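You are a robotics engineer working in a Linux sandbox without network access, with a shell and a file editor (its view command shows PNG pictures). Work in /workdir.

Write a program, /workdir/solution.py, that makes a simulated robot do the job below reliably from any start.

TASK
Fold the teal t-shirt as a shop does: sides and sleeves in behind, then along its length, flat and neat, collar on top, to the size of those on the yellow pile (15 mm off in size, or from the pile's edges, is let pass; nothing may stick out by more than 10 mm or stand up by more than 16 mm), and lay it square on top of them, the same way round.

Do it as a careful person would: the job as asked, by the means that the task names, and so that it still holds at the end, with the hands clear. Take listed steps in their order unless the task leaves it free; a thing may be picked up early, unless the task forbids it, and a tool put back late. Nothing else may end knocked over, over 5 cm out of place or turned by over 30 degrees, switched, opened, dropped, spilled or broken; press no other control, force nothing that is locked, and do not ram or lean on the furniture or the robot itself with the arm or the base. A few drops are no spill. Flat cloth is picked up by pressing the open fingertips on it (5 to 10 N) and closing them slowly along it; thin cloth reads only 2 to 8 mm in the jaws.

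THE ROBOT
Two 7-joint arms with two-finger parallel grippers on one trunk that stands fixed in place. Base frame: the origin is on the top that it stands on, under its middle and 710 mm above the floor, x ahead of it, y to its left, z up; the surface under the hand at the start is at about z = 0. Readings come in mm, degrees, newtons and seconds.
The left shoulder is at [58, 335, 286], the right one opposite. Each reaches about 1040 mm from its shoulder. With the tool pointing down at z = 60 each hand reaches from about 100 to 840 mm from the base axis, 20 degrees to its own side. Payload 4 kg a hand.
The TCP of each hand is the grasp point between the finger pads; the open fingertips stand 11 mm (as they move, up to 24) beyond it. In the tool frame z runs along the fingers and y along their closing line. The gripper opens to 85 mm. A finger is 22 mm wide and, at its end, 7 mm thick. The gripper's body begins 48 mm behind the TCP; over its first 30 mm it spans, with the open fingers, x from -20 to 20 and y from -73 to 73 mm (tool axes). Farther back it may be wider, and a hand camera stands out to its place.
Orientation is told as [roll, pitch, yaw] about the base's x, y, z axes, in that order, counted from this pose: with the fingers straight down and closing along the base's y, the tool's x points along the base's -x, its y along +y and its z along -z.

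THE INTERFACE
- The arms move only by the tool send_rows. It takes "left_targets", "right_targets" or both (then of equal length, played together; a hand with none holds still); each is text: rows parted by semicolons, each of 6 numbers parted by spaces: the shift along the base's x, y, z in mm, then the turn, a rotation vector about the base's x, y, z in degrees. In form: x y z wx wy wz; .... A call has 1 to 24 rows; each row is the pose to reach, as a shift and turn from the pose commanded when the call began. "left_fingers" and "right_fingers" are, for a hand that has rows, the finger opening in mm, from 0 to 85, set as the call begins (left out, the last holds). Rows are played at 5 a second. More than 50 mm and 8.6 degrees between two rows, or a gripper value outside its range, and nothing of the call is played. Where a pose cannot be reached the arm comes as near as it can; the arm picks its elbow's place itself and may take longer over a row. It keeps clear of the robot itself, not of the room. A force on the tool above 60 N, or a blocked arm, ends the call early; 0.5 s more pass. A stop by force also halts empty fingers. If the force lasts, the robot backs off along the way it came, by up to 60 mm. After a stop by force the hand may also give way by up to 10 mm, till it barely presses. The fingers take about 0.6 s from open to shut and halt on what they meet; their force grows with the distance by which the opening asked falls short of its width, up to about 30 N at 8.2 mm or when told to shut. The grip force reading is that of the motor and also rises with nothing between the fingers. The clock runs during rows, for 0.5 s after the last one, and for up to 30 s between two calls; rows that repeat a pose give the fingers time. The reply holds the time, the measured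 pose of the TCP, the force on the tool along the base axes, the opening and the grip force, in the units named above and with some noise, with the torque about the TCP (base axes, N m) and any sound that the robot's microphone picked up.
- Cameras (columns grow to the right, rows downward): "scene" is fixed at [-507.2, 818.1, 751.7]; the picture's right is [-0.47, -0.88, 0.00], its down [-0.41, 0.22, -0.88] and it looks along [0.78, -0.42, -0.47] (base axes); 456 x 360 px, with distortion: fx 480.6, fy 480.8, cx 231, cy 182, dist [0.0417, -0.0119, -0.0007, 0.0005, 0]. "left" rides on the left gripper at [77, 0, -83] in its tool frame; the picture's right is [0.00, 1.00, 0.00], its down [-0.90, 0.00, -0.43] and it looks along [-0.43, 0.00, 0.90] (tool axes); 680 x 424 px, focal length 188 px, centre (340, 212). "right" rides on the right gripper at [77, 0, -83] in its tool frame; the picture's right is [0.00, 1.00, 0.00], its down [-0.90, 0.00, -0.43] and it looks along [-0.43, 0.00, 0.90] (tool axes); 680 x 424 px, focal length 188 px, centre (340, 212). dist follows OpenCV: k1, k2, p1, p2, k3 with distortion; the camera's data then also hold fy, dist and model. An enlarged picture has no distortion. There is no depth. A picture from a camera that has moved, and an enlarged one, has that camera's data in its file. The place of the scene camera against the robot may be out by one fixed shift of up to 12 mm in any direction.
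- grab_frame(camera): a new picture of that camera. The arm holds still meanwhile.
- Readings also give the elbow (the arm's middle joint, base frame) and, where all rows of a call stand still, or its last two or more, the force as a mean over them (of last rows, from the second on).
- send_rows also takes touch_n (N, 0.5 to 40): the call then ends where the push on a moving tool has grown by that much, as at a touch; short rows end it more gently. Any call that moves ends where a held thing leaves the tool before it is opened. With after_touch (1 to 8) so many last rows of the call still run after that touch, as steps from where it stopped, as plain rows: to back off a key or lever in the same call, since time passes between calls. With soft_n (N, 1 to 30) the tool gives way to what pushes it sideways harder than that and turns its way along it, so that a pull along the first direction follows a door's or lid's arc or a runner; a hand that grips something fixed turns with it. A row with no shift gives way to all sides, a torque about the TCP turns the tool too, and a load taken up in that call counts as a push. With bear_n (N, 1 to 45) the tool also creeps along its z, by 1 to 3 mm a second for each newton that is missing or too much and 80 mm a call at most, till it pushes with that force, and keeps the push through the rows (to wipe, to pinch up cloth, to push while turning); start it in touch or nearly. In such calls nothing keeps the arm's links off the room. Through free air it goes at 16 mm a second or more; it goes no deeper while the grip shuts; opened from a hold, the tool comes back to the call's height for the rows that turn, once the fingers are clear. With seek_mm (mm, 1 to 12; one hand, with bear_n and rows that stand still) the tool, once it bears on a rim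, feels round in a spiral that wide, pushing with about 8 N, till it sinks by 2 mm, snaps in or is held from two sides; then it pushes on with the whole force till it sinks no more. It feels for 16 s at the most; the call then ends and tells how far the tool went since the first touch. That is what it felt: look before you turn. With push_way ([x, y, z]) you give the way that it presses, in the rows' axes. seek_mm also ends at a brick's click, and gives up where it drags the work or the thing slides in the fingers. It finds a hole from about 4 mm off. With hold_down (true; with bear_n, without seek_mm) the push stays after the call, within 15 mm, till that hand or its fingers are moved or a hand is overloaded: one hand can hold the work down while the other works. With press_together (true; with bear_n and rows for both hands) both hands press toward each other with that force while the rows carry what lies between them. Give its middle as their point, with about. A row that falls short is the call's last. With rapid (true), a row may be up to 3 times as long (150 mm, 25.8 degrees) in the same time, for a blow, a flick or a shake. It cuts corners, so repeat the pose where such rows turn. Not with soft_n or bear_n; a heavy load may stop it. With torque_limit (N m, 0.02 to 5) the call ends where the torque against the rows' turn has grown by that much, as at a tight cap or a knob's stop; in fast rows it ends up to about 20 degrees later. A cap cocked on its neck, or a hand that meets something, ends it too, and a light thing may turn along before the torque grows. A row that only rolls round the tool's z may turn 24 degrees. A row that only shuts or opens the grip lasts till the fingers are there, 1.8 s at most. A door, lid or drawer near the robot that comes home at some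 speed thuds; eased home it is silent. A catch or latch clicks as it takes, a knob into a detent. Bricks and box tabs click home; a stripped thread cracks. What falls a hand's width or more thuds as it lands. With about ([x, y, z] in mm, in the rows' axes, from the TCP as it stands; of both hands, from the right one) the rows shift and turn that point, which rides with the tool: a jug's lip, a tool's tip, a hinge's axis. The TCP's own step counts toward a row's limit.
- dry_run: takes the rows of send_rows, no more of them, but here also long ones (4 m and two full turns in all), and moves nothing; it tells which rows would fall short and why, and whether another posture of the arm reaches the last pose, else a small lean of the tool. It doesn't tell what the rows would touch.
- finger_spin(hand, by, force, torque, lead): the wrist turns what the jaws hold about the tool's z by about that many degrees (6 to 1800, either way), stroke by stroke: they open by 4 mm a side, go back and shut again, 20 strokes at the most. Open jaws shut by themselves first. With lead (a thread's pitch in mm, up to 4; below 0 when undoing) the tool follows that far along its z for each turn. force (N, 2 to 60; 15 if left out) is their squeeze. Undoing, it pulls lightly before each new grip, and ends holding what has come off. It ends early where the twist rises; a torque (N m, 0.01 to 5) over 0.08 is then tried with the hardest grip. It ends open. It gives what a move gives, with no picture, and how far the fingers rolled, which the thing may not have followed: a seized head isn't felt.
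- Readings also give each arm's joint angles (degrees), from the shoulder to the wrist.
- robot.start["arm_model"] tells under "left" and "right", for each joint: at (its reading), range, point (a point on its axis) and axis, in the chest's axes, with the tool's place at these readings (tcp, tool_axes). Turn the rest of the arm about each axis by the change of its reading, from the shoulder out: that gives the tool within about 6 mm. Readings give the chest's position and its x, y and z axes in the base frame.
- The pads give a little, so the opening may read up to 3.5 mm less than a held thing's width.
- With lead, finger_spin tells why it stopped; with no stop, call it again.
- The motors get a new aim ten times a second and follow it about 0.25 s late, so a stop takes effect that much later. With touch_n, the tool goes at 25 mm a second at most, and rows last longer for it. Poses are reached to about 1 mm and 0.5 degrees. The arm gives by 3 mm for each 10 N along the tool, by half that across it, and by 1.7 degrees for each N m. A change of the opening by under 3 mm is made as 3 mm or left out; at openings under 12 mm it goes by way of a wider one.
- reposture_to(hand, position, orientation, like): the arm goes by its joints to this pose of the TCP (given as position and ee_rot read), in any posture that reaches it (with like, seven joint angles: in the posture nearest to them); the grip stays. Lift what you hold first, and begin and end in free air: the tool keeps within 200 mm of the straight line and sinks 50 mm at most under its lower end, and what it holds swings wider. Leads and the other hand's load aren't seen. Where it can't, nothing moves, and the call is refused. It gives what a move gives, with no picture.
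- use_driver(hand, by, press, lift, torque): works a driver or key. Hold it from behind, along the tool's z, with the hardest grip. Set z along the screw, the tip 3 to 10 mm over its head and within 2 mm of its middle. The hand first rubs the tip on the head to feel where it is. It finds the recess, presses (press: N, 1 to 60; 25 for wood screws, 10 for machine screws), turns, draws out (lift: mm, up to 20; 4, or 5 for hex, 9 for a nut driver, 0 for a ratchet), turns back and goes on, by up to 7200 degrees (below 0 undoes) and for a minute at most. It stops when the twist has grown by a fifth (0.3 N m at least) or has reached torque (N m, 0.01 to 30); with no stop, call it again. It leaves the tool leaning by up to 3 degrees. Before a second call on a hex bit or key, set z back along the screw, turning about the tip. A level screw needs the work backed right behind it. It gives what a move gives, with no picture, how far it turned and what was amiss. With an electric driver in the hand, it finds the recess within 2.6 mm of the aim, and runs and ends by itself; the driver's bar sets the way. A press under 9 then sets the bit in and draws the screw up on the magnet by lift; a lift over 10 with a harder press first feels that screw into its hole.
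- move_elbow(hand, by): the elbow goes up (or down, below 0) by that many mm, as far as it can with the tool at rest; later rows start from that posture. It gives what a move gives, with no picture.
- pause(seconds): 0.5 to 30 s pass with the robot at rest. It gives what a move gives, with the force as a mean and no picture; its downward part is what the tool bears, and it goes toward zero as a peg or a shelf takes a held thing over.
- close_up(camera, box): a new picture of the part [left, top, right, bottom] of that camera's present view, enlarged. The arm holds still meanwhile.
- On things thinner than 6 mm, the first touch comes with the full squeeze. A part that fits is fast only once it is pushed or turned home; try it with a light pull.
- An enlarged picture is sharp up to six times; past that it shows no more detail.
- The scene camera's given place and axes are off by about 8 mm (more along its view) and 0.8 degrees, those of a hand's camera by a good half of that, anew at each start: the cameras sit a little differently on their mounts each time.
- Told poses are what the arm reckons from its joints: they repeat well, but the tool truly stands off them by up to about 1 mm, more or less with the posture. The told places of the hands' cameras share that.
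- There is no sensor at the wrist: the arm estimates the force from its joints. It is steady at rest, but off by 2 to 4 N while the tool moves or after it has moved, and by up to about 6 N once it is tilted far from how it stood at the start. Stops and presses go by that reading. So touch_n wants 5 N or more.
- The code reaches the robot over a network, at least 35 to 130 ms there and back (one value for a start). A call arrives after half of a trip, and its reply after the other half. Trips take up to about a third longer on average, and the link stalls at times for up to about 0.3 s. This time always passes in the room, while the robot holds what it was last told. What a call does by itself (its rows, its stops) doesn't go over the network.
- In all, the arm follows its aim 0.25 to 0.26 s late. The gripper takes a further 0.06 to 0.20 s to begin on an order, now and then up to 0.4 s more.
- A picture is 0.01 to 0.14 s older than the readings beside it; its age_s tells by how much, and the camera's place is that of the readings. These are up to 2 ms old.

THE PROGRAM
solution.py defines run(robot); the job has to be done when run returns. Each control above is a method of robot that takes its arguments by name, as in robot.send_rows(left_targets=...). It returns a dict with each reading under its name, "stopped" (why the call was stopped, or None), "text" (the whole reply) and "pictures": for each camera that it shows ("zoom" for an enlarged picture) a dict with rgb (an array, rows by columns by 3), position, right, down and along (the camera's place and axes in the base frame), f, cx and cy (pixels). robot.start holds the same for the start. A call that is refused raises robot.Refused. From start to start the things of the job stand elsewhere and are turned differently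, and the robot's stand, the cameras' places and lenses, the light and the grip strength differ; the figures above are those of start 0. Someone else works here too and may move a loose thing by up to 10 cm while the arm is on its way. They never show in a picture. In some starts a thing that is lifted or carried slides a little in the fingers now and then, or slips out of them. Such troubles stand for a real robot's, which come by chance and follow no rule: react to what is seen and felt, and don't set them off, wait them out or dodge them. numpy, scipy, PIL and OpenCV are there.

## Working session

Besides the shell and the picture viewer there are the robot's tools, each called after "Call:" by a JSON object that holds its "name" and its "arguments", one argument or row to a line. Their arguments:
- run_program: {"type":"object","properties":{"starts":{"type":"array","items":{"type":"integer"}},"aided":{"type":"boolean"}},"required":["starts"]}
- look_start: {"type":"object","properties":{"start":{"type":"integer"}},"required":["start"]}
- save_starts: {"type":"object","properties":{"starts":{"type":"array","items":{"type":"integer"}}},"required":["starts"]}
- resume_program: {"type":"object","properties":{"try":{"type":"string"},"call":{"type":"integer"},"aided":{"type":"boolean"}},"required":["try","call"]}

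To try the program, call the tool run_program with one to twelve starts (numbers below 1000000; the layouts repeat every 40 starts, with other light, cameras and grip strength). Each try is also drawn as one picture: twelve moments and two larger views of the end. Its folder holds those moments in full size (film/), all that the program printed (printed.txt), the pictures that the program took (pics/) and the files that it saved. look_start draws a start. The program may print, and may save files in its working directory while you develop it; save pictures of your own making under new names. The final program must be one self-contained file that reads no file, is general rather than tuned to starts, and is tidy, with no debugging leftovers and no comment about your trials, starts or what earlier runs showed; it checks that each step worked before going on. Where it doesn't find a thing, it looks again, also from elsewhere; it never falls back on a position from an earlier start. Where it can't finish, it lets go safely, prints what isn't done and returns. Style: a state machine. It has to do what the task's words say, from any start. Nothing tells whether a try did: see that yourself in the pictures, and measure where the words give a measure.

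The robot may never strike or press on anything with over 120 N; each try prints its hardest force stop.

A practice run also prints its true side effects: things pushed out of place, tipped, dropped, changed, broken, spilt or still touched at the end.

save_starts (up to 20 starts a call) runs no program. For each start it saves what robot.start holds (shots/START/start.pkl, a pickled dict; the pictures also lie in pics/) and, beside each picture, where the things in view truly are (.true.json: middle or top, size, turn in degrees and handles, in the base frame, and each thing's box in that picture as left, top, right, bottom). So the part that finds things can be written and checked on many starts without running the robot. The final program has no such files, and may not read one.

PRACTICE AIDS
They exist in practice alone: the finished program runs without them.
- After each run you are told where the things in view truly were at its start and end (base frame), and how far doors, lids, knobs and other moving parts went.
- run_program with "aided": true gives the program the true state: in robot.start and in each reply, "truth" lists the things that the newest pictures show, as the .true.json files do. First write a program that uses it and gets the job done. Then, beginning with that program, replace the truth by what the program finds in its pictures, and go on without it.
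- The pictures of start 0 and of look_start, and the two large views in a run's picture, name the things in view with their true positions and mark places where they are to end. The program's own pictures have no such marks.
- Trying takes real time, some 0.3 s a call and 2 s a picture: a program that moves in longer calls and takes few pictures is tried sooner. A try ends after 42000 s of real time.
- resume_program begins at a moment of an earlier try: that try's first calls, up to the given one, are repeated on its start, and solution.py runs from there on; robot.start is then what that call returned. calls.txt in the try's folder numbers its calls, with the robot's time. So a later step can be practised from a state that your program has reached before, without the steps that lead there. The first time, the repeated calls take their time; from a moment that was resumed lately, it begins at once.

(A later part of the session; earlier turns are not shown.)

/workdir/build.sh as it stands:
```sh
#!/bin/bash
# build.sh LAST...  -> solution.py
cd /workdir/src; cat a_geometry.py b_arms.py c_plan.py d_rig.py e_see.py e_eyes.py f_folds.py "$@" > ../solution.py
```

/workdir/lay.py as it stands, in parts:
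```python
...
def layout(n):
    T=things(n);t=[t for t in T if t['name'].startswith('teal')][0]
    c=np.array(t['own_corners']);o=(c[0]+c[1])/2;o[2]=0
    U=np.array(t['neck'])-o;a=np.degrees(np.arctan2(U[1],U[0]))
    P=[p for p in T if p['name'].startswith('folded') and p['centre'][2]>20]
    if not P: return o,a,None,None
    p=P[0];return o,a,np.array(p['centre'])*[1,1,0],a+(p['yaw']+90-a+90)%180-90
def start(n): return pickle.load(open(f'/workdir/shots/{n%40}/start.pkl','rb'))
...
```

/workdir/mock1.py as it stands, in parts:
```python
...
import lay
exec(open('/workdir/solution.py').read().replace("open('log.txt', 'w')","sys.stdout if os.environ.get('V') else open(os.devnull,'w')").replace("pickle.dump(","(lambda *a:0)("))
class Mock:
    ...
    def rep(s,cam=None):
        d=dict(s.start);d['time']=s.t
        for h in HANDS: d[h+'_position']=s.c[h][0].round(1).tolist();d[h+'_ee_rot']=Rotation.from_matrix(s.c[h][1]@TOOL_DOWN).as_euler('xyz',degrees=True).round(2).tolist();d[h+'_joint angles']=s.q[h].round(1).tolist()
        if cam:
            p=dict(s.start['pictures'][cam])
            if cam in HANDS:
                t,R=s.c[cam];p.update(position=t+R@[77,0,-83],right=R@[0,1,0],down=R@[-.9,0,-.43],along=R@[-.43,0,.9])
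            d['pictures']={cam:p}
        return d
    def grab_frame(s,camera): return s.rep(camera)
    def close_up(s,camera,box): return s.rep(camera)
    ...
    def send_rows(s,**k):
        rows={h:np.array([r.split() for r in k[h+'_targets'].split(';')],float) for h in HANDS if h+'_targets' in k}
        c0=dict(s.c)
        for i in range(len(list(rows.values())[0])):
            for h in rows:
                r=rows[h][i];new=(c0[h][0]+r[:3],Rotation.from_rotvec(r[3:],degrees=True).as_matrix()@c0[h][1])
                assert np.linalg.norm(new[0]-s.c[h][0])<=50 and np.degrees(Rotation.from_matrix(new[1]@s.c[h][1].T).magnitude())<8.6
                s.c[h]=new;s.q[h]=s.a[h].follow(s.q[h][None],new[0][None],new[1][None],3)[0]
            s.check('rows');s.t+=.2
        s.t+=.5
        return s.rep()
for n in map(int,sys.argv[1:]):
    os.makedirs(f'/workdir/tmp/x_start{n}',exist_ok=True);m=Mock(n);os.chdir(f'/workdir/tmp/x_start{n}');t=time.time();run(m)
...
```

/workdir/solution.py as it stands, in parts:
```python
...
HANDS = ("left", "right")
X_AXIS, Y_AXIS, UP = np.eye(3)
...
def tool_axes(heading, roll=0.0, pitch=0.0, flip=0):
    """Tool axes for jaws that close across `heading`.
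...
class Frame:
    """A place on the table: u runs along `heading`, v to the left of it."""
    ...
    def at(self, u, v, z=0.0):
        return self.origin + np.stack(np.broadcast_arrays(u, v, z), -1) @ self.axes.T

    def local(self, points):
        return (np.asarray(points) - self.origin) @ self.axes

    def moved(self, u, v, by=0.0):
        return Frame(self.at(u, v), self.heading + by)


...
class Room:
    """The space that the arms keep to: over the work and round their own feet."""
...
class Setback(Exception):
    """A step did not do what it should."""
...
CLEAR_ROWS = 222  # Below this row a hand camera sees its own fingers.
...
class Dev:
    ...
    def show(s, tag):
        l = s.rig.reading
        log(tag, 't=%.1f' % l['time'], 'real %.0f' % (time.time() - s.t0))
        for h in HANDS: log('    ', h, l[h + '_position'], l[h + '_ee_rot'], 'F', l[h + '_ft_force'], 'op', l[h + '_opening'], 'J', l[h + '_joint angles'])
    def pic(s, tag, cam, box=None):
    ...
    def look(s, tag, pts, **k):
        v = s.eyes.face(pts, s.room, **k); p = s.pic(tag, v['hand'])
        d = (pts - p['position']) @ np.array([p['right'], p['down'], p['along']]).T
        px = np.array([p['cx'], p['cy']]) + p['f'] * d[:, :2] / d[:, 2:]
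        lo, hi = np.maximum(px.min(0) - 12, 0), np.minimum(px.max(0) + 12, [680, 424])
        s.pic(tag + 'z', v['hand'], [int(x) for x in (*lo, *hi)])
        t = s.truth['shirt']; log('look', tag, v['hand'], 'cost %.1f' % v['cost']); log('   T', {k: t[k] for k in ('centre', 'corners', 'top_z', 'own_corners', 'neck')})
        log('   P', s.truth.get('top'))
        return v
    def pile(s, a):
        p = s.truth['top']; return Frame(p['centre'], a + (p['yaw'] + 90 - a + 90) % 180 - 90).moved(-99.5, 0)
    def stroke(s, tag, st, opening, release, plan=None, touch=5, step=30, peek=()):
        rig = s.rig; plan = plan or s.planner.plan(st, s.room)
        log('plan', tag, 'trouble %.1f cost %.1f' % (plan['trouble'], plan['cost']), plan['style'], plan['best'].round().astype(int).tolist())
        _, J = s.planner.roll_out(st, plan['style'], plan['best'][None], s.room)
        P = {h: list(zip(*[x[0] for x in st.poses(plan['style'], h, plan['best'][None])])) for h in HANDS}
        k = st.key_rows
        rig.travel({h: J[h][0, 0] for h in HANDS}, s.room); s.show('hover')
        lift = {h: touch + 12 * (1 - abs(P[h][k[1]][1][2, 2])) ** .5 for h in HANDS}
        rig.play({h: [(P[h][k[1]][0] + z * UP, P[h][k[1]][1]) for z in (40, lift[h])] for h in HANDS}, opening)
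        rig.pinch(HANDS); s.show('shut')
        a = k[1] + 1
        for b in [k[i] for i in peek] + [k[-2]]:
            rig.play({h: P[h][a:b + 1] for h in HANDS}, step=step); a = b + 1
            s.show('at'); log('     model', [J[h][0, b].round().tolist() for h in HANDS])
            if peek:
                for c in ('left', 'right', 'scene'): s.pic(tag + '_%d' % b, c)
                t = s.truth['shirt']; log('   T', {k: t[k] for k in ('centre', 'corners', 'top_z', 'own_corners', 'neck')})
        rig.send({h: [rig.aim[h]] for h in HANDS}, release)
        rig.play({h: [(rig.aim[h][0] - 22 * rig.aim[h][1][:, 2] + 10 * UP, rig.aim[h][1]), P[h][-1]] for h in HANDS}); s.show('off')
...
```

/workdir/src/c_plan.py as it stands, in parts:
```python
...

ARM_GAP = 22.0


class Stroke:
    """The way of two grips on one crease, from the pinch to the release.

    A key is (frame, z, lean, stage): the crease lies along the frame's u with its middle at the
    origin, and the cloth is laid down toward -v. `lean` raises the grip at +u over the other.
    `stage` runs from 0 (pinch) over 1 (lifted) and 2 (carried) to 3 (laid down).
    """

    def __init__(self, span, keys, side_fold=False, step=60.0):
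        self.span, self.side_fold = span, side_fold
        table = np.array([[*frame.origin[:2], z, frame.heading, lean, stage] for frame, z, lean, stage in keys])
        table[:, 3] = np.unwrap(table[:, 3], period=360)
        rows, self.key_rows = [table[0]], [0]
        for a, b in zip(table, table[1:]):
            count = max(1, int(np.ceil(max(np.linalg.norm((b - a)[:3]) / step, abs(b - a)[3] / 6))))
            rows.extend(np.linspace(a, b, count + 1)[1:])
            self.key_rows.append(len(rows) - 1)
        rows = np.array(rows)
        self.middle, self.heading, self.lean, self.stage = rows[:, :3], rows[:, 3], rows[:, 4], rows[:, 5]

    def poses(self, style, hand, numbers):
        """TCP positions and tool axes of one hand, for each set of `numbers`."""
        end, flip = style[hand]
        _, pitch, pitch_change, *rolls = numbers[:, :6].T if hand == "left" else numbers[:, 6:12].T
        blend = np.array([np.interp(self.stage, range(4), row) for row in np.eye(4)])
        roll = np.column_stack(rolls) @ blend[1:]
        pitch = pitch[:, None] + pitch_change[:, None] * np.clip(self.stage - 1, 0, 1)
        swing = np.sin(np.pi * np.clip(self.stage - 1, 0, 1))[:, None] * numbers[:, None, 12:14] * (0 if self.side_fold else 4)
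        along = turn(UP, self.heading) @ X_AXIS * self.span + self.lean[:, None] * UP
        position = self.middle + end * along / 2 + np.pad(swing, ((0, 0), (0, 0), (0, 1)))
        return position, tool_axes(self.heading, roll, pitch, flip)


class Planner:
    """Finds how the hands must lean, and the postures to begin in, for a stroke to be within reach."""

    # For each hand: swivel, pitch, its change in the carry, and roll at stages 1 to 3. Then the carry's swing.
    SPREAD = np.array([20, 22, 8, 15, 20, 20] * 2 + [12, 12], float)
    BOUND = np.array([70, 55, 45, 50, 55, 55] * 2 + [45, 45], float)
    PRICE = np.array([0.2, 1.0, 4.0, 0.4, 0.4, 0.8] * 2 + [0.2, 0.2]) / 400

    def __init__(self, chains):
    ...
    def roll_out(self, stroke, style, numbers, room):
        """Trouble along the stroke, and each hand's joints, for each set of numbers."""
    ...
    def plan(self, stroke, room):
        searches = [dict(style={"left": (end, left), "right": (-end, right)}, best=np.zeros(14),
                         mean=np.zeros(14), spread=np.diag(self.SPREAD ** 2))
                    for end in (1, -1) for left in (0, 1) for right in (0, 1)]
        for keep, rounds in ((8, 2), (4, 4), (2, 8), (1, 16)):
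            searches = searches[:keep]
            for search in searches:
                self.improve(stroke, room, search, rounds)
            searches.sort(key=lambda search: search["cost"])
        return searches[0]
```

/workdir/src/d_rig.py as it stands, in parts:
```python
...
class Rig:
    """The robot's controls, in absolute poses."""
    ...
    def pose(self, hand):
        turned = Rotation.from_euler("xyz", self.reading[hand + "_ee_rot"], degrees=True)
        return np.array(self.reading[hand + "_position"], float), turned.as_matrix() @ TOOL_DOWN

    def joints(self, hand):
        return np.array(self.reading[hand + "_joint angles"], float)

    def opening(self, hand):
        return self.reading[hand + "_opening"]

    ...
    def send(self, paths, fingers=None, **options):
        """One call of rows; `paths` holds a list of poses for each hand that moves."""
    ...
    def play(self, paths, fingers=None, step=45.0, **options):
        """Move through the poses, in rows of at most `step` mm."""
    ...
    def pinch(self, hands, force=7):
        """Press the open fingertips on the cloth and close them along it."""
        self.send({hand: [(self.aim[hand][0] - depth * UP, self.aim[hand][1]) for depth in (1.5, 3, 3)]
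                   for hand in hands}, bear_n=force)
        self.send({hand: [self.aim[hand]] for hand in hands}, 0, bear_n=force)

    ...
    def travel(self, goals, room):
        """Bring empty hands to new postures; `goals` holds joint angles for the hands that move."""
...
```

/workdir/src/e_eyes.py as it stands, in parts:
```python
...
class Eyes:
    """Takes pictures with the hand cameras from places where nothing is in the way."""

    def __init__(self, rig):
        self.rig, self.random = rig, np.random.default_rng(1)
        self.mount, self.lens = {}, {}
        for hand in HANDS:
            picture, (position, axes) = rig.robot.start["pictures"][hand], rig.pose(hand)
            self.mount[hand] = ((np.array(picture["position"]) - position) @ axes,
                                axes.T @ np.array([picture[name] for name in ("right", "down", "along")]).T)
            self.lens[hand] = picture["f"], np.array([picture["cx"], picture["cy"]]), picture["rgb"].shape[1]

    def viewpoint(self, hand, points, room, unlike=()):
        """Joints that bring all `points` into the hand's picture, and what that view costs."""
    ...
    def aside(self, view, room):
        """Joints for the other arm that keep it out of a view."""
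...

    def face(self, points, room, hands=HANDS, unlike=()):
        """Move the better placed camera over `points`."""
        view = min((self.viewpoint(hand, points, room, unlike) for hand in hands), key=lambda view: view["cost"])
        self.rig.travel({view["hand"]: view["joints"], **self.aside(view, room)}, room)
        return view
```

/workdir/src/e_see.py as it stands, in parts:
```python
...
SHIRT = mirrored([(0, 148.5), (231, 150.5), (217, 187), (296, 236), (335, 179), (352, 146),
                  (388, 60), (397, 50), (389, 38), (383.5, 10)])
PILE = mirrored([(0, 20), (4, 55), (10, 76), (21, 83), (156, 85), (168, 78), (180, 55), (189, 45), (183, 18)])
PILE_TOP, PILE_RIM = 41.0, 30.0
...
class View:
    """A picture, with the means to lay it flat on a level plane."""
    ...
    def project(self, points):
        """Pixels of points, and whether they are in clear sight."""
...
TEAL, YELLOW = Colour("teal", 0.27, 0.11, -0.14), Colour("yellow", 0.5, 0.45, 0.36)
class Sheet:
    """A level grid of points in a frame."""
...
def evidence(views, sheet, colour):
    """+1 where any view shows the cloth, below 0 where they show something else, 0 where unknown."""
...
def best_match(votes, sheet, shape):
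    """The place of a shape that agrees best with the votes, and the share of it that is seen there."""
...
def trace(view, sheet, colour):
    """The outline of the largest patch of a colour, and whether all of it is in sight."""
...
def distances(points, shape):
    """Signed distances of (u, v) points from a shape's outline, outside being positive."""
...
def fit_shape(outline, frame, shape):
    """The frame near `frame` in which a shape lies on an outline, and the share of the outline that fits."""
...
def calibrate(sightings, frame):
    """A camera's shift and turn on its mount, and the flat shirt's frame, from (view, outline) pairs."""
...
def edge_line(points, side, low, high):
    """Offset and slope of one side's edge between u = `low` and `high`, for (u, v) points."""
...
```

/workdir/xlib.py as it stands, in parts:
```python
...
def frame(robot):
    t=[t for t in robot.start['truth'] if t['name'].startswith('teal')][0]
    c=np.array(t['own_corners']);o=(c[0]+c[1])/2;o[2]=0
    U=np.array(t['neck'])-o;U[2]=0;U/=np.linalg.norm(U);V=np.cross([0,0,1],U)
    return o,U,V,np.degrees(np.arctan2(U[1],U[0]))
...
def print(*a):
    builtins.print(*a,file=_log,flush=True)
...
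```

```bash
cd /workdir/src; python3 - <<'E'
s=open('c_plan.py').read()
s=s.replace('''        position = self.middle + end * along / 2 + np.pad(swing, ((0, 0), (0, 0), (0, 1)))
        return position, tool_axes(self.heading, roll, pitch, flip)''','''        axes = tool_axes(self.heading, roll, pitch + end * self.splay * np.clip(self.stage, 0, 1), flip)
        tips = self.middle + end * along / 2 + np.pad(swing, ((0, 0), (0, 0), (0, 1)))
        tips[..., 2] += FINGER_WIDTH / 2 * np.abs(axes[..., 2, 0])
        return tips - FINGER_REACH * axes[..., 2], axes''')
s=s.replace("self.span, self.side_fold = span, side_fold","self.span, self.side_fold, self.splay = span, side_fold, 0.0")
s=s.replace("ARM_GAP = 22.0\n","ARM_GAP = 22.0\nFINGER_WIDTH, FINGER_REACH = 22.0, 24.0\n")
s=s.replace("with its middle at the\n    origin,","with its middle at the\n    origin, z is the fingertips' height,")
s=s.replace("        return searches[0]\n",'''        return Plan(stroke, searches[0], self.roll_out(stroke, searches[0]["style"], searches[0]["best"][None], room)[1])
''')
s=s.replace('''class Planner:''','''class Plan:
    """A stroke, with the poses and postures that carry it out."""

    def __init__(self, stroke, search, joints):
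        self.stroke, self.cost, self.trouble = stroke, search["cost"], search["trouble"]
        self.search = search
        self.joints = {hand: joints[hand][0] for hand in HANDS}
        self.poses = {hand: list(zip(*(part[0] for part in stroke.poses(search["style"], hand, search["best"][None]))))
                      for hand in HANDS}

    def between(self, first, last):
        """Both hands' poses after key `first`, up to key `last`."""
        rows = self.stroke.key_rows
        return {hand: poses[rows[first] + 1:rows[last] + 1] for hand, poses in self.poses.items()}


class Planner:''')
open('c_plan.py','w').write(s)

s=open('d_rig.py').read()
s=s.replace('''for depth in (1.5, 3, 3)]
                   for hand in hands}, bear_n=force)
        self.send({hand: [self.aim[hand]] for hand in hands}, 0, bear_n=force)''','''for depth in (1.5, 3, 3)]
                   for hand in hands}, bear_n=force, push_way=[0, 0, -1])
        self.send({hand: [self.aim[hand]] for hand in hands}, 0, bear_n=force, push_way=[0, 0, -1])''')
open('d_rig.py','w').write(s)

s=open('e_eyes.py').read()
s=s[:s.index('    def face(')]+'''    def face(self, points, room, hands=HANDS, unlike=()):
        """Move the better placed camera over `points`; one that is calibrated is preferred."""
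        view = min((self.viewpoint(hand, points, room, unlike) for hand in hands),
                   key=lambda view: view["cost"] + 8 * (view["hand"] not in self.corrections))
        self.rig.travel({view["hand"]: view["joints"], **self.aside(view, room)}, room)
        return view["hand"], view["yaw"]

    def read(self, camera, picture):
        if camera not in HANDS:
            return View(picture)
        focal, centre, _ = self.lens[camera]
        return View(picture, self.corrections.get(camera, np.zeros(6)), (CLEAR_ROWS + 8 - centre[1]) / focal)

    def take(self, camera):
        return self.read(camera, self.rig.robot.grab_frame(camera=camera)["pictures"][camera])
'''
s=s.replace("self.mount, self.lens = {}, {}","self.mount, self.lens, self.corrections = {}, {}, {}")
open('e_eyes.py','w').write(s)
E
cat > f_folds.py <<'E'


# ---------------------------------------------------------------- the folds

HOVER = 125.0
HEM_GRIP, SHOULDER_GRIP = 22.0, 345.0
FIRST_LINE, SECOND_LINE = 76.0, 93.0
# The grips' way in the second side fold: (outward shift, height at the shoulder, height at the hem).
# They rise in an arc about the first crease, which so stays on the table.
SECOND_WAY = [(-12, 25, 25), (-12, 80, 80), (-44, 140, 140), (-92, 174, 168), (-140, 168, 146),
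              (-120, 132, 100), (-50, 72, 42), (23, 14, 10), (37, 5, 5)]
# The grips' way over the pile: (distance from its hem edge, height).
LAYING_WAY = [(205, 225), (205, 200), (190, 170), (85, 60), (20, 14), (10, 9)]
COLLAR_HALF, LENGTH_SPAN = 213.0, 96.0


def first_way(drag):
    """The grips' way in the first side fold, which draws the shirt along by about `drag`."""
    return [(-12, 25, 25), (min(-12, drag - 140), 155, 155), (drag - 212, 192, 192), (drag - 198, 158, 158),
            (drag - 105, 50, 48), (drag - 12, 8, 8), (drag, 5, 5)]


def side_stroke(shirt, side, line, way):
    """Pinch the shirt `line` mm to one side of its middle and lay that side under."""
    crease = shirt.moved((HEM_GRIP + SHOULDER_GRIP) / 2, side * line, 90 + 90 * side)
    top = int(np.argmax([point[1] for point in way]))
    stages = np.interp(range(len(way)), [-1, top, top + 1, len(way) - 1], [0, 1, 2, 3])
    keys = [(crease, HOVER, 0, 0), (crease, 0, 0, 0)]
    keys += [(crease.moved(0, -out), (shoulder + hem) / 2, side * (hem - shoulder), stage)
             for (out, shoulder, hem), stage in zip(way, stages)]
    keys.append((keys[-1][0], HOVER, 0, 3))
    return Stroke(SHOULDER_GRIP - HEM_GRIP, keys, side_fold=True)


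def length_stroke(strip, pile):
    """Pinch the strip across at its frame's origin, carry it over the pile and lay its hem half under."""
    crease = strip.moved(0, 0, -90)
    heights = [height for _, height in LAYING_WAY]
    laying = [(pile.moved(u, 0, -90), PILE_TOP + height, 0, stage)
              for (u, height), stage in zip(LAYING_WAY, np.interp(heights, [heights[-1], heights[0]], [3, 2]))]
    keys = [(crease, HOVER, 0, 0), (crease, 0, 0, 0), (crease.moved(0, 8), 28, 0, 0.1),
            (crease.moved(0, 25), laying[0][1], 0, 1), *laying, (laying[-1][0], PILE_TOP + 75, 0, 3)]
    return Stroke(LENGTH_SPAN, keys)
E
cat > g_job.py <<'E'


# ---------------------------------------------------------------- the job

TABLE = Frame((0, 0), 0), (-450, -750), (1000, 1000)
LENGTH_OPENING, LENGTH_FORCE = 44, 10


def corners(frame, low, high, z):
    """The corners and the middle of a level rectangle."""
    u, v = np.array([*itertools.product(*zip(low, high)), np.add(low, high) / 2]).T
    return frame.at(u, v, z)


class Job:
    """The state machine: each state is a method that returns the next one."""

    def __init__(self, robot):
        self.rig = Rig(robot)
        self.eyes, self.planner = Eyes(self.rig), Planner(self.rig.chains)
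        self.views = [self.eyes.read(*item) for item in robot.start["pictures"].items()]
        self.known = {"hands": ([self.rig.pose(hand)[0] for hand in HANDS], 110)}
        self.shirt = self.pile = self.side = None
        self.lookers = HANDS

    @property
    def room(self):
        return Room(self.rig.chains, self.known.values())

    def run(self):
        state = self.find_shirt
        while state:
            state = state()

    # ---- looking

    def look(self, points, **options):
        hand, yaw = self.eyes.face(points, self.room, **options)
        self.views.append(self.eyes.take(hand))
        return self.views[-1], hand, yaw

    def find_shirt(self):
        sheet = Sheet(*TABLE, 3, 6)
        self.shirt, share = best_match(evidence(self.views, sheet, TEAL), sheet, SHIRT)
        if share < 0.35:
            raise Setback("the teal shirt is not in sight")
        self.known["shirt"] = self.shirt.at(*SHIRT.T), 120
        return self.measure_shirt

    def measure_shirt(self):
        """Two looks from opposite sides give the shirt's place and the camera's seat on its mount."""
        sightings, hands, yaws = [], self.lookers, []
        for _ in range(2):
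            view, hand, yaw = self.look(self.shirt.at(*SHIRT[::2].T, 3), hands=hands, unlike=yaws)
            sightings.append((view, trace(view, Sheet(self.shirt, (-130, -370), (530, 370), 3, 1.5), TEAL)[0]))
            self.shirt = fit_shape(sightings[-1][1], self.shirt, SHIRT)[0]
            hands, yaws = [hand], [yaw]
        self.eyes.corrections[hand], self.shirt = calibrate(sightings, self.shirt)
        self.known["shirt"] = self.shirt.at(*SHIRT.T), 130
        return self.find_pile

    def find_pile(self):
        sheet = Sheet(*TABLE, PILE_RIM, 6)
        self.pile, share = best_match(evidence(self.views, sheet, YELLOW), sheet, PILE)
        if share < 0.4:
            raise Setback("the yellow pile is not in sight")
        hand = self.measure_pile()
        if hand not in self.eyes.corrections:
            self.lookers = [hand]
            return self.measure_shirt
        return self.fold_first_side

    def measure_pile(self):
        middle = self.pile.moved(95, 0)
        self.known["pile"] = corners(middle, (-95, -95), (95, 95), 0), 150
        view, hand, _ = self.look(corners(middle, (-125, -125), (125, 125), PILE_TOP))
        outline, _ = trace(view, Sheet(middle, (-230, -230), (230, 230), PILE_RIM, 1.5), YELLOW)
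        middle = Frame(outline.mean(0), middle.heading)
        fits = [fit_shape(outline, middle.moved(0, 0, by).moved(-95, 0), PILE)[0] for by in range(0, 360, 45)]
        self.pile = min(fits, key=lambda frame: np.abs(distances(frame.local(outline), PILE)).mean())
        return hand

    # ---- folding

    def grip(self, plan, opening, force=7, start=5):
        self.rig.travel({hand: joints[0] for hand, joints in plan.joints.items()}, self.room)
        down = {hand: poses[-1] for hand, poses in plan.between(0, 1).items()}
        self.rig.play({hand: [(position + z * UP, axes) for z in (40, start)] for hand, (position, axes) in down.items()},
                      opening)
        self.rig.pinch(HANDS, force)

    def let_go(self, plan, opening):
        rig = self.rig
        rig.send({hand: [rig.aim[hand]] for hand in HANDS}, opening)
        rig.play({hand: [(rig.aim[hand][0] - 22 * rig.aim[hand][1][:, 2] + 10 * UP, rig.aim[hand][1]), poses[-1]]
                  for hand, poses in plan.poses.items()})

    def fold_side(self, plan):
        self.grip(plan, 30)
        self.rig.play(plan.between(1, -2), step=30)
        self.let_go(plan, 24)

    def fold_first_side(self):
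        """Choose the side, and how far to draw the shirt, so that both side folds are within reach."""
        options = []
        away = -np.sign(self.shirt.local(self.pile.origin)[1])
        for side, drag in ((away, 37), (away, 100), (away, 150), (-away, 37)):
            after = self.shirt.moved(0, side * (drag + 8))
            plans = [self.planner.plan(stroke, self.room) for stroke in (
                side_stroke(self.shirt, side, FIRST_LINE, first_way(drag)),
                side_stroke(after, -side, SECOND_LINE, SECOND_WAY))]
            options.append((plans[0].cost + plans[1].cost + drag / 60, side, after, plans[0]))
            if min(option[0] for option in options) < 2.5 + drag / 60:
                break
        _, self.side, self.shirt, plan = min(options, key=lambda option: option[0])
        self.fold_side(plan)
        return self.check_first_side

    def check_first_side(self):
        u, v = np.array([(0, -100), (0, 170), (215, 205), (300, 255), (405, 50), (390, -100), (200, 0)], float).T
        view, _, _ = self.look(self.shirt.at(u, -self.side * v, 5))
        outline, _ = trace(view, Sheet(self.shirt, (-130, -370), (530, 370), 3, 1.5), TEAL)
        self.shirt, share = fit_shape(outline[-self.side * self.shirt.local(outline)[:, 1] > -20], self.shirt, SHIRT)
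        return self.fold_second_side

    def fold_second_side(self):
        self.fold_side(self.planner.plan(side_stroke(self.shirt, -self.side, SECOND_LINE, SECOND_WAY), self.room))
        self.shirt = self.shirt.moved(0, -self.side * 52)
        return self.check_strip

    def check_strip(self):
        view, _, _ = self.look(corners(self.shirt, (-20, -115), (415, 115), 10))
        outline, _ = trace(view, Sheet(self.shirt, (-130, -250), (530, 250), 9, 1), TEAL)
        points = self.shirt.local(outline)
        right, left = (edge_line(points, side, 20, 350) for side in (-1, 1))
        offset, slope = (left + right) / 2
        strip = self.shirt.moved(0, offset, np.degrees(np.arctan(slope)))
        self.shirt = strip.moved(strip.local(outline)[:, 0].max() - 395, 0)
        self.widths = (left - right) @ [[1, 1], [HEM_GRIP, SHOULDER_GRIP]]
        return self.fold_onto_pile

    def fold_onto_pile(self):
        plan = self.planner.plan(length_stroke(self.shirt.moved(397 - COLLAR_HALF, 0), self.pile), self.room)
        self.grip(plan, LENGTH_OPENING, LENGTH_FORCE, 9)
        self.rig.play(plan.between(1, 4), step=30)
        self.rig.play(plan.between(4, -2), step=30)
        self.let_go(plan, 30)
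        return self.check_packet

    def check_packet(self):
        self.look(corners(self.pile, (-25, -120), (225, 120), PILE_TOP + 15))
        return None


def run(robot):
    Job(robot).run()
E
cat > devbase.py <<'E'

import os, time, pickle, builtins, traceback
_log = open('log.txt', 'w')
def log(*a): builtins.print(*a, file=_log, flush=True)
START = int(os.getcwd().split('start')[-1]); VAR = START // 40
class Spy:
    def __init__(s, robot):
        s.r = robot; s.start = robot.start; s.Refused = robot.Refused; s.n = 0; s.tag = 'start'; s.t0 = time.time(); s.truth = {}; s.last = robot.start; s.note(robot.start)
    def note(s, r):
        for t in r.get('truth', []):
            if t['name'].startswith('teal'): s.truth['shirt'] = t
            if t['name'].startswith('folded'): s.truth['top' if t['centre'][2] > 20 else 'low'] = t
    def keep(s, r, cam, z=''):
        s.note(r); p = list(r['pictures'].values())[0]
        pickle.dump(dict(pic=p, truth=r.get('truth'), hand=cam, corr=s.job.eyes.corrections.get(cam, np.zeros(6)), pile=s.job.pile and (s.job.pile.origin, s.job.pile.heading), shirt=s.job.shirt and (s.job.shirt.origin, s.job.shirt.heading)), open('v%02d_%s%s.pkl' % (s.n, s.tag, z), 'wb')); s.n += 1
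        t = s.truth.get('shirt')
        if t and not z: log('   T', {k: t[k] for k in ('centre', 'corners', 'top_z', 'own_corners', 'neck')})
        return r
    def grab_frame(s, camera): return s.keep(s.r.grab_frame(camera=camera), camera)
    def close_up(s, camera, box): return s.keep(s.r.close_up(camera=camera, box=box), camera, 'z')
    def show(s, what):
        l = s.last; log(what, 't=%.1f' % l['time'], 'real %.0f' % (time.time() - s.t0), l['stopped'] or '')
        for h in HANDS: log('    ', h, l[h + '_position'], l[h + '_ee_rot'], 'F', l[h + '_ft_force'], 'op', l[h + '_opening'], 'J', l[h + '_joint angles'])
    def send_rows(s, **k):
        s.last = s.r.send_rows(**k); s.show('shut' if k.get('left_fingers', k.get('right_fingers')) == 0 else 'rows'); return s.last
    def reposture_to(s, **k):
        s.last = s.r.reposture_to(**k); s.show('post'); return s.last
    def pause(s, **k):
        s.last = s.r.pause(**k); s.show('PAUSE'); return s.last
def instrument(job, spy):
    spy.job = job
    def wrap_state(name):
        f = getattr(job, name)
        def g(*a, **k):
            spy.tag = name; log('STATE', name); out = f(*a, **k)
            log('  shirt', job.shirt and (job.shirt.origin[:2].round(1).tolist(), round(job.shirt.heading, 1)), 'pile', job.pile and (job.pile.origin[:2].round(1).tolist(), round(job.pile.heading, 1)), 'widths', getattr(job, 'widths', None))
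            return out
        g.__name__ = name
        setattr(job, name, g)
    for name in dir(Job):
        if name.split('_')[0] in ('find', 'measure', 'fold', 'check', 'spread', 'lay') and name != 'fold_side': wrap_state(name)
    plan = job.planner.plan
    def p(*a, **k):
        r = plan(*a, **k); log('plan', spy.tag, 'trouble %.1f cost %.1f' % (r.trouble, r.cost), list(r.search['style'].values()), r.search['best'].round().astype(int).tolist()); return r
    job.planner.plan = p
    look = job.look
    def l(points, **k):
        r = look(points, **k)
        if spy.tag in ('check_strip', 'check_packet'):
            px = r[0].project(points)[0]; spy.close_up(r[1], [int(x) for x in (*np.maximum(px.min(0) - 10, 0), *np.minimum(px.max(0) + 10, [680, 424]))])
        return r
    job.look = l
E
cat > dev2.py <<'E'
def run(robot):
    global LENGTH_SPAN, LENGTH_OPENING, LENGTH_FORCE, length_stroke
    cfg = [(70, 40, 7, 0), (85, 40, 7, 0), (100, 40, 7, 0), (115, 40, 7, 0), (70, 56, 11, 0), (85, 56, 11, 0), (100, 56, 11, 0), (115, 56, 11, 0),
           (100, 30, 11, 0), (85, 70, 11, 0), (100, 44, 11, 25), (140, 44, 11, 25)][VAR % 12]
    LENGTH_SPAN, LENGTH_OPENING, LENGTH_FORCE, splay = cfg; log('CFG', cfg)
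    old = length_stroke
    def length_stroke(*a):
        s = old(*a); s.splay = splay; return s
    spy = Spy(robot); job = Job(spy); instrument(job, spy)
    job.run()
    job.look(corners(job.pile, (-25, -120), (225, 120), PILE_TOP + 15) , hands=list(job.eyes.corrections)[:1], unlike=[0, 180])
E
cd /workdir; ./build.sh g_job.py devbase.py dev2.py; python3 - <<'E'
s=open('mock1.py').read()
s=s.replace("exec(open('/workdir/solution.py').read()","os.makedirs('/workdir/tmp/x_start'+sys.argv[1],exist_ok=True);os.chdir('/workdir/tmp/x_start'+sys.argv[1])\nexec(open('/workdir/solution.py').read()")
s=s.replace('''            d['pictures']={cam:p}''','''                p['rgb']=s.render(p)
            d['pictures']={cam:p}''')
s=s.replace("    def grab_frame(s,camera)",'''    def render(s,p):
        o,a,c,b=lay.layout(s.n)
        if c is None: c,b=np.array([-70,250,0.]),a
        f=Frame(o,a);pf=Frame(c,b).moved(-98,0);shape=SHIRT.copy()
        if s.pinches>=1: f=f.moved(0,-45-s.drag);shape[:,1]=np.maximum(shape[:,1],-71)
        if s.pinches>=2: f=f.moved(0,48);shape[:,1]=np.clip(SHIRT[:,1],-84,84)
        if s.pinches>=3: f=pf.moved(-199,0);shape[:,0]=np.maximum(shape[:,0],199)
        ray=(np.stack([*np.meshgrid(np.arange(680.)-340,np.arange(424.)-212),np.full((424,680),188.)],-1))@np.array([p['right'],p['down'],p['along']])
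        im=np.zeros((424,680,3),'u1');im[:]=(180,145,110)
        for fr,sh,z,col in ((pf,PILE,30,(190,150,55)),(f,shape,[3,3,9,55][min(s.pinches,3)],(65,125,125))):
            P=fr.local(p['position']+ray*((z-p['position'][2])/np.minimum(ray[...,2:],-1e-3)))
            m=cv2.fillPoly(np.zeros((1200,1200),'u1'),[np.round((sh+[100,300])*2).astype('i4')],1)
            im[cv2.remap(m,((P[...,:2]+[100,300])*2).clip(-5,1300).astype('f4'),None,cv2.INTER_NEAREST)>0]=col
        return im
    pinches=0;drag=0
    def grab_frame(s,camera)''')
s=s.replace("        c0=dict(s.c)\n","""        c0=dict(s.c)
        if k.get('left_fingers',k.get('right_fingers'))==0: s.pinches+=1;s.p0=s.c['left'][0]
        if k.get('left_fingers')==24 and s.pinches==1: s.drag=np.linalg.norm((s.c['left'][0]-s.p0)[:2])-37
        for h in HANDS:
            if h+'_fingers' in k: s.start[h+'_opening']=k[h+'_fingers'] or 5.5
""")
s=s.replace("for n in map(int,sys.argv[1:]):","for n in map(int,sys.argv[1:2]):")
open('mock1.py','w').write(s)
E
export OMP_NUM_THREADS=1 OPENBLAS_NUM_THREADS=1; (V=1 python3 mock1.py 18 > tmp/a.txt 2>&1 & V=1 python3 mock1.py 458 > tmp/b.txt 2>&1; wait); cat tmp/a.txt tmp/b.txt | grep -vE '^(    |   T|rows|post|shut)' | cut -c1-200
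```

```text
CFG (70, 40, 7, 0)
STATE find_shirt
  shirt ([492.7, -143.7], 85.0) pile None widths None
STATE measure_shirt
  shirt ([496.1, -138.6], 85.1) pile None widths None
STATE find_pile
STATE measure_pile
  shirt ([496.1, -138.6], 85.1) pile ([220.1, -155.2], 469.8) widths None
  shirt ([496.1, -138.6], 85.1) pile ([220.1, -155.2], 469.8) widths None
STATE fold_first_side
plan fold_first_side trouble 0.0 cost 0.0 [(1, 0), (-1, 0)] [0, 0, 0, 0, 0, 0, 0, 0, 0, 0, 0, 0, 0, 0]
plan fold_first_side trouble 0.0 cost 0.0 [(-1, 0), (1, 0)] [0, 0, 0, 0, 0, 0, 0, 0, 0, 0, 0, 0, 0, 0]
  shirt ([540.9, -142.5], 85.1) pile ([220.1, -155.2], 469.8) widths None
STATE check_first_side
  shirt ([541.6, -142.4], 85.1) pile ([220.1, -155.2], 469.8) widths None
STATE fold_second_side
plan fold_second_side trouble 0.0 cost 0.0 [(-1, 0), (1, 0)] [0, 0, 0, 0, 0, 0, 0, 0, 0, 0, 0, 0, 0, 0]
  shirt ([489.8, -138.0], 85.1) pile ([220.1, -155.2], 469.8) widths None
STATE check_strip
  shirt ([493.2, -137.2], 85.1) pile ([220.1, -155.2], 469.8) widths [167.95679713 167.63730517]
STATE fold_onto_pile
plan fold_onto_pile trouble 0.0 cost 1.9 [(-1, 0), (1, 1)] [-2, -19, -1, 0, 3, -5, 0, 17, 0, 13, -3, -1, 0, 5]
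  shirt ([493.2, -137.2], 85.1) pile ([220.1, -155.2], 469.8) widths [167.95679713 167.63730517]
STATE check_packet
  shirt ([493.2, -137.2], 85.1) pile ([220.1, -155.2], 469.8) widths [167.95679713 167.63730517]
18 cpu 62 t 129 repostures 19 bad 0 []
CFG (140, 44, 11, 25)
STATE find_shirt
  shirt ([492.7, -143.7], 85.0) pile None widths None
STATE measure_shirt
  shirt ([496.1, -138.6], 85.1) pile None widths None
STATE find_pile
STATE measure_pile
  shirt ([496.1, -138.6], 85.1) pile ([220.1, -155.2], 469.8) widths None
  shirt ([496.1, -138.6], 85.1) pile ([220.1, -155.2], 469.8) widths None
STATE fold_first_side
plan fold_first_side trouble 0.0 cost 0.0 [(1, 0), (-1, 0)] [0, 0, 0, 0, 0, 0, 0, 0, 0, 0, 0, 0, 0, 0]
plan fold_first_side trouble 0.0 cost 0.0 [(-1, 0), (1, 0)] [0, 0, 0, 0, 0, 0, 0, 0, 0, 0, 0, 0, 0, 0]
  shirt ([540.9, -142.5], 85.1) pile ([220.1, -155.2], 469.8) widths None
STATE check_first_side
  shirt ([541.6, -142.4], 85.1) pile ([220.1, -155.2], 469.8) widths None
STATE fold_second_side
plan fold_second_side trouble 0.0 cost 0.0 [(-1, 0), (1, 0)] [0, 0, 0, 0, 0, 0, 0, 0, 0, 0, 0, 0, 0, 0]
  shirt ([489.8, -138.0], 85.1) pile ([220.1, -155.2], 469.8) widths None
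STATE check_strip
  shirt ([493.2, -137.2], 85.1) pile ([220.1, -155.2], 469.8) widths [167.95679713 167.63730517]
STATE fold_onto_pile
plan fold_onto_pile trouble 0.0 cost 2.7 [(-1, 0), (1, 1)] [-4, -4, 6, 1, 30, -2, -7, 1, 1, 36, 2, 1, 1, 13]
  shirt ([493.2, -137.2], 85.1) pile ([220.1, -155.2], 469.8) widths [167.95679713 167.63730517]
STATE check_packet
  shirt ([493.2, -137.2], 85.1) pile ([220.1, -155.2], 469.8) widths [167.95679713 167.63730517]
458 cpu 60 t 119 repostures 17 bad 0 []
```

```bash
cd /workdir; ls; ls src runs | head -80; cat build.sh; wc -l src/*.py
```

```text
build.sh
e1.py
e2.py
e3.py
e4.py
e5.py
kin.py
lay.py
mock0.py
mock1.py
mont.py
om.py
ortho.py
ov.py
pics
pm.py
pv.py
runs
sel.py
shots
solution.py
src
start0
t.py
tmp
tp.py
tq.py
tr.py
ts.py
tv.py
vw.py
xlib.py
runs:
002_start1
004_start1
005_start25
005_start32
006_start25
006_start32
007_start10
008_start114
008_start154
008_start194
008_start234
008_start34
008_start74
009_start114
009_start154
009_start194
009_start234
009_start274
009_start314
009_start34
009_start354
009_start394
009_start434
009_start474
009_start74
010_start105
010_start22
010_start3
010_start39
010_start40
010_start47
010_start514
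010_start52
010_start53
010_start6
010_start66
010_start67

src:
a_geometry.py
b_arms.py
c_plan.py
d_rig.py
dev1.py
dev2.py
devbase.py
e_eyes.py
e_see.py
f_folds.py
g_job.py
#!/bin/bash
# build.sh LAST...  -> solution.py
cd /workdir/src; cat a_geometry.py b_arms.py c_plan.py d_rig.py e_see.py e_eyes.py f_folds.py "$@" > ../solution.py
   78 src/a_geometry.py
  100 src/b_arms.py
  111 src/c_plan.py
  126 src/d_rig.py
   96 src/dev1.py
   11 src/dev2.py
   52 src/devbase.py
   71 src/e_eyes.py
  165 src/e_see.py
   43 src/f_folds.py
  156 src/g_job.py
 1009 total
```

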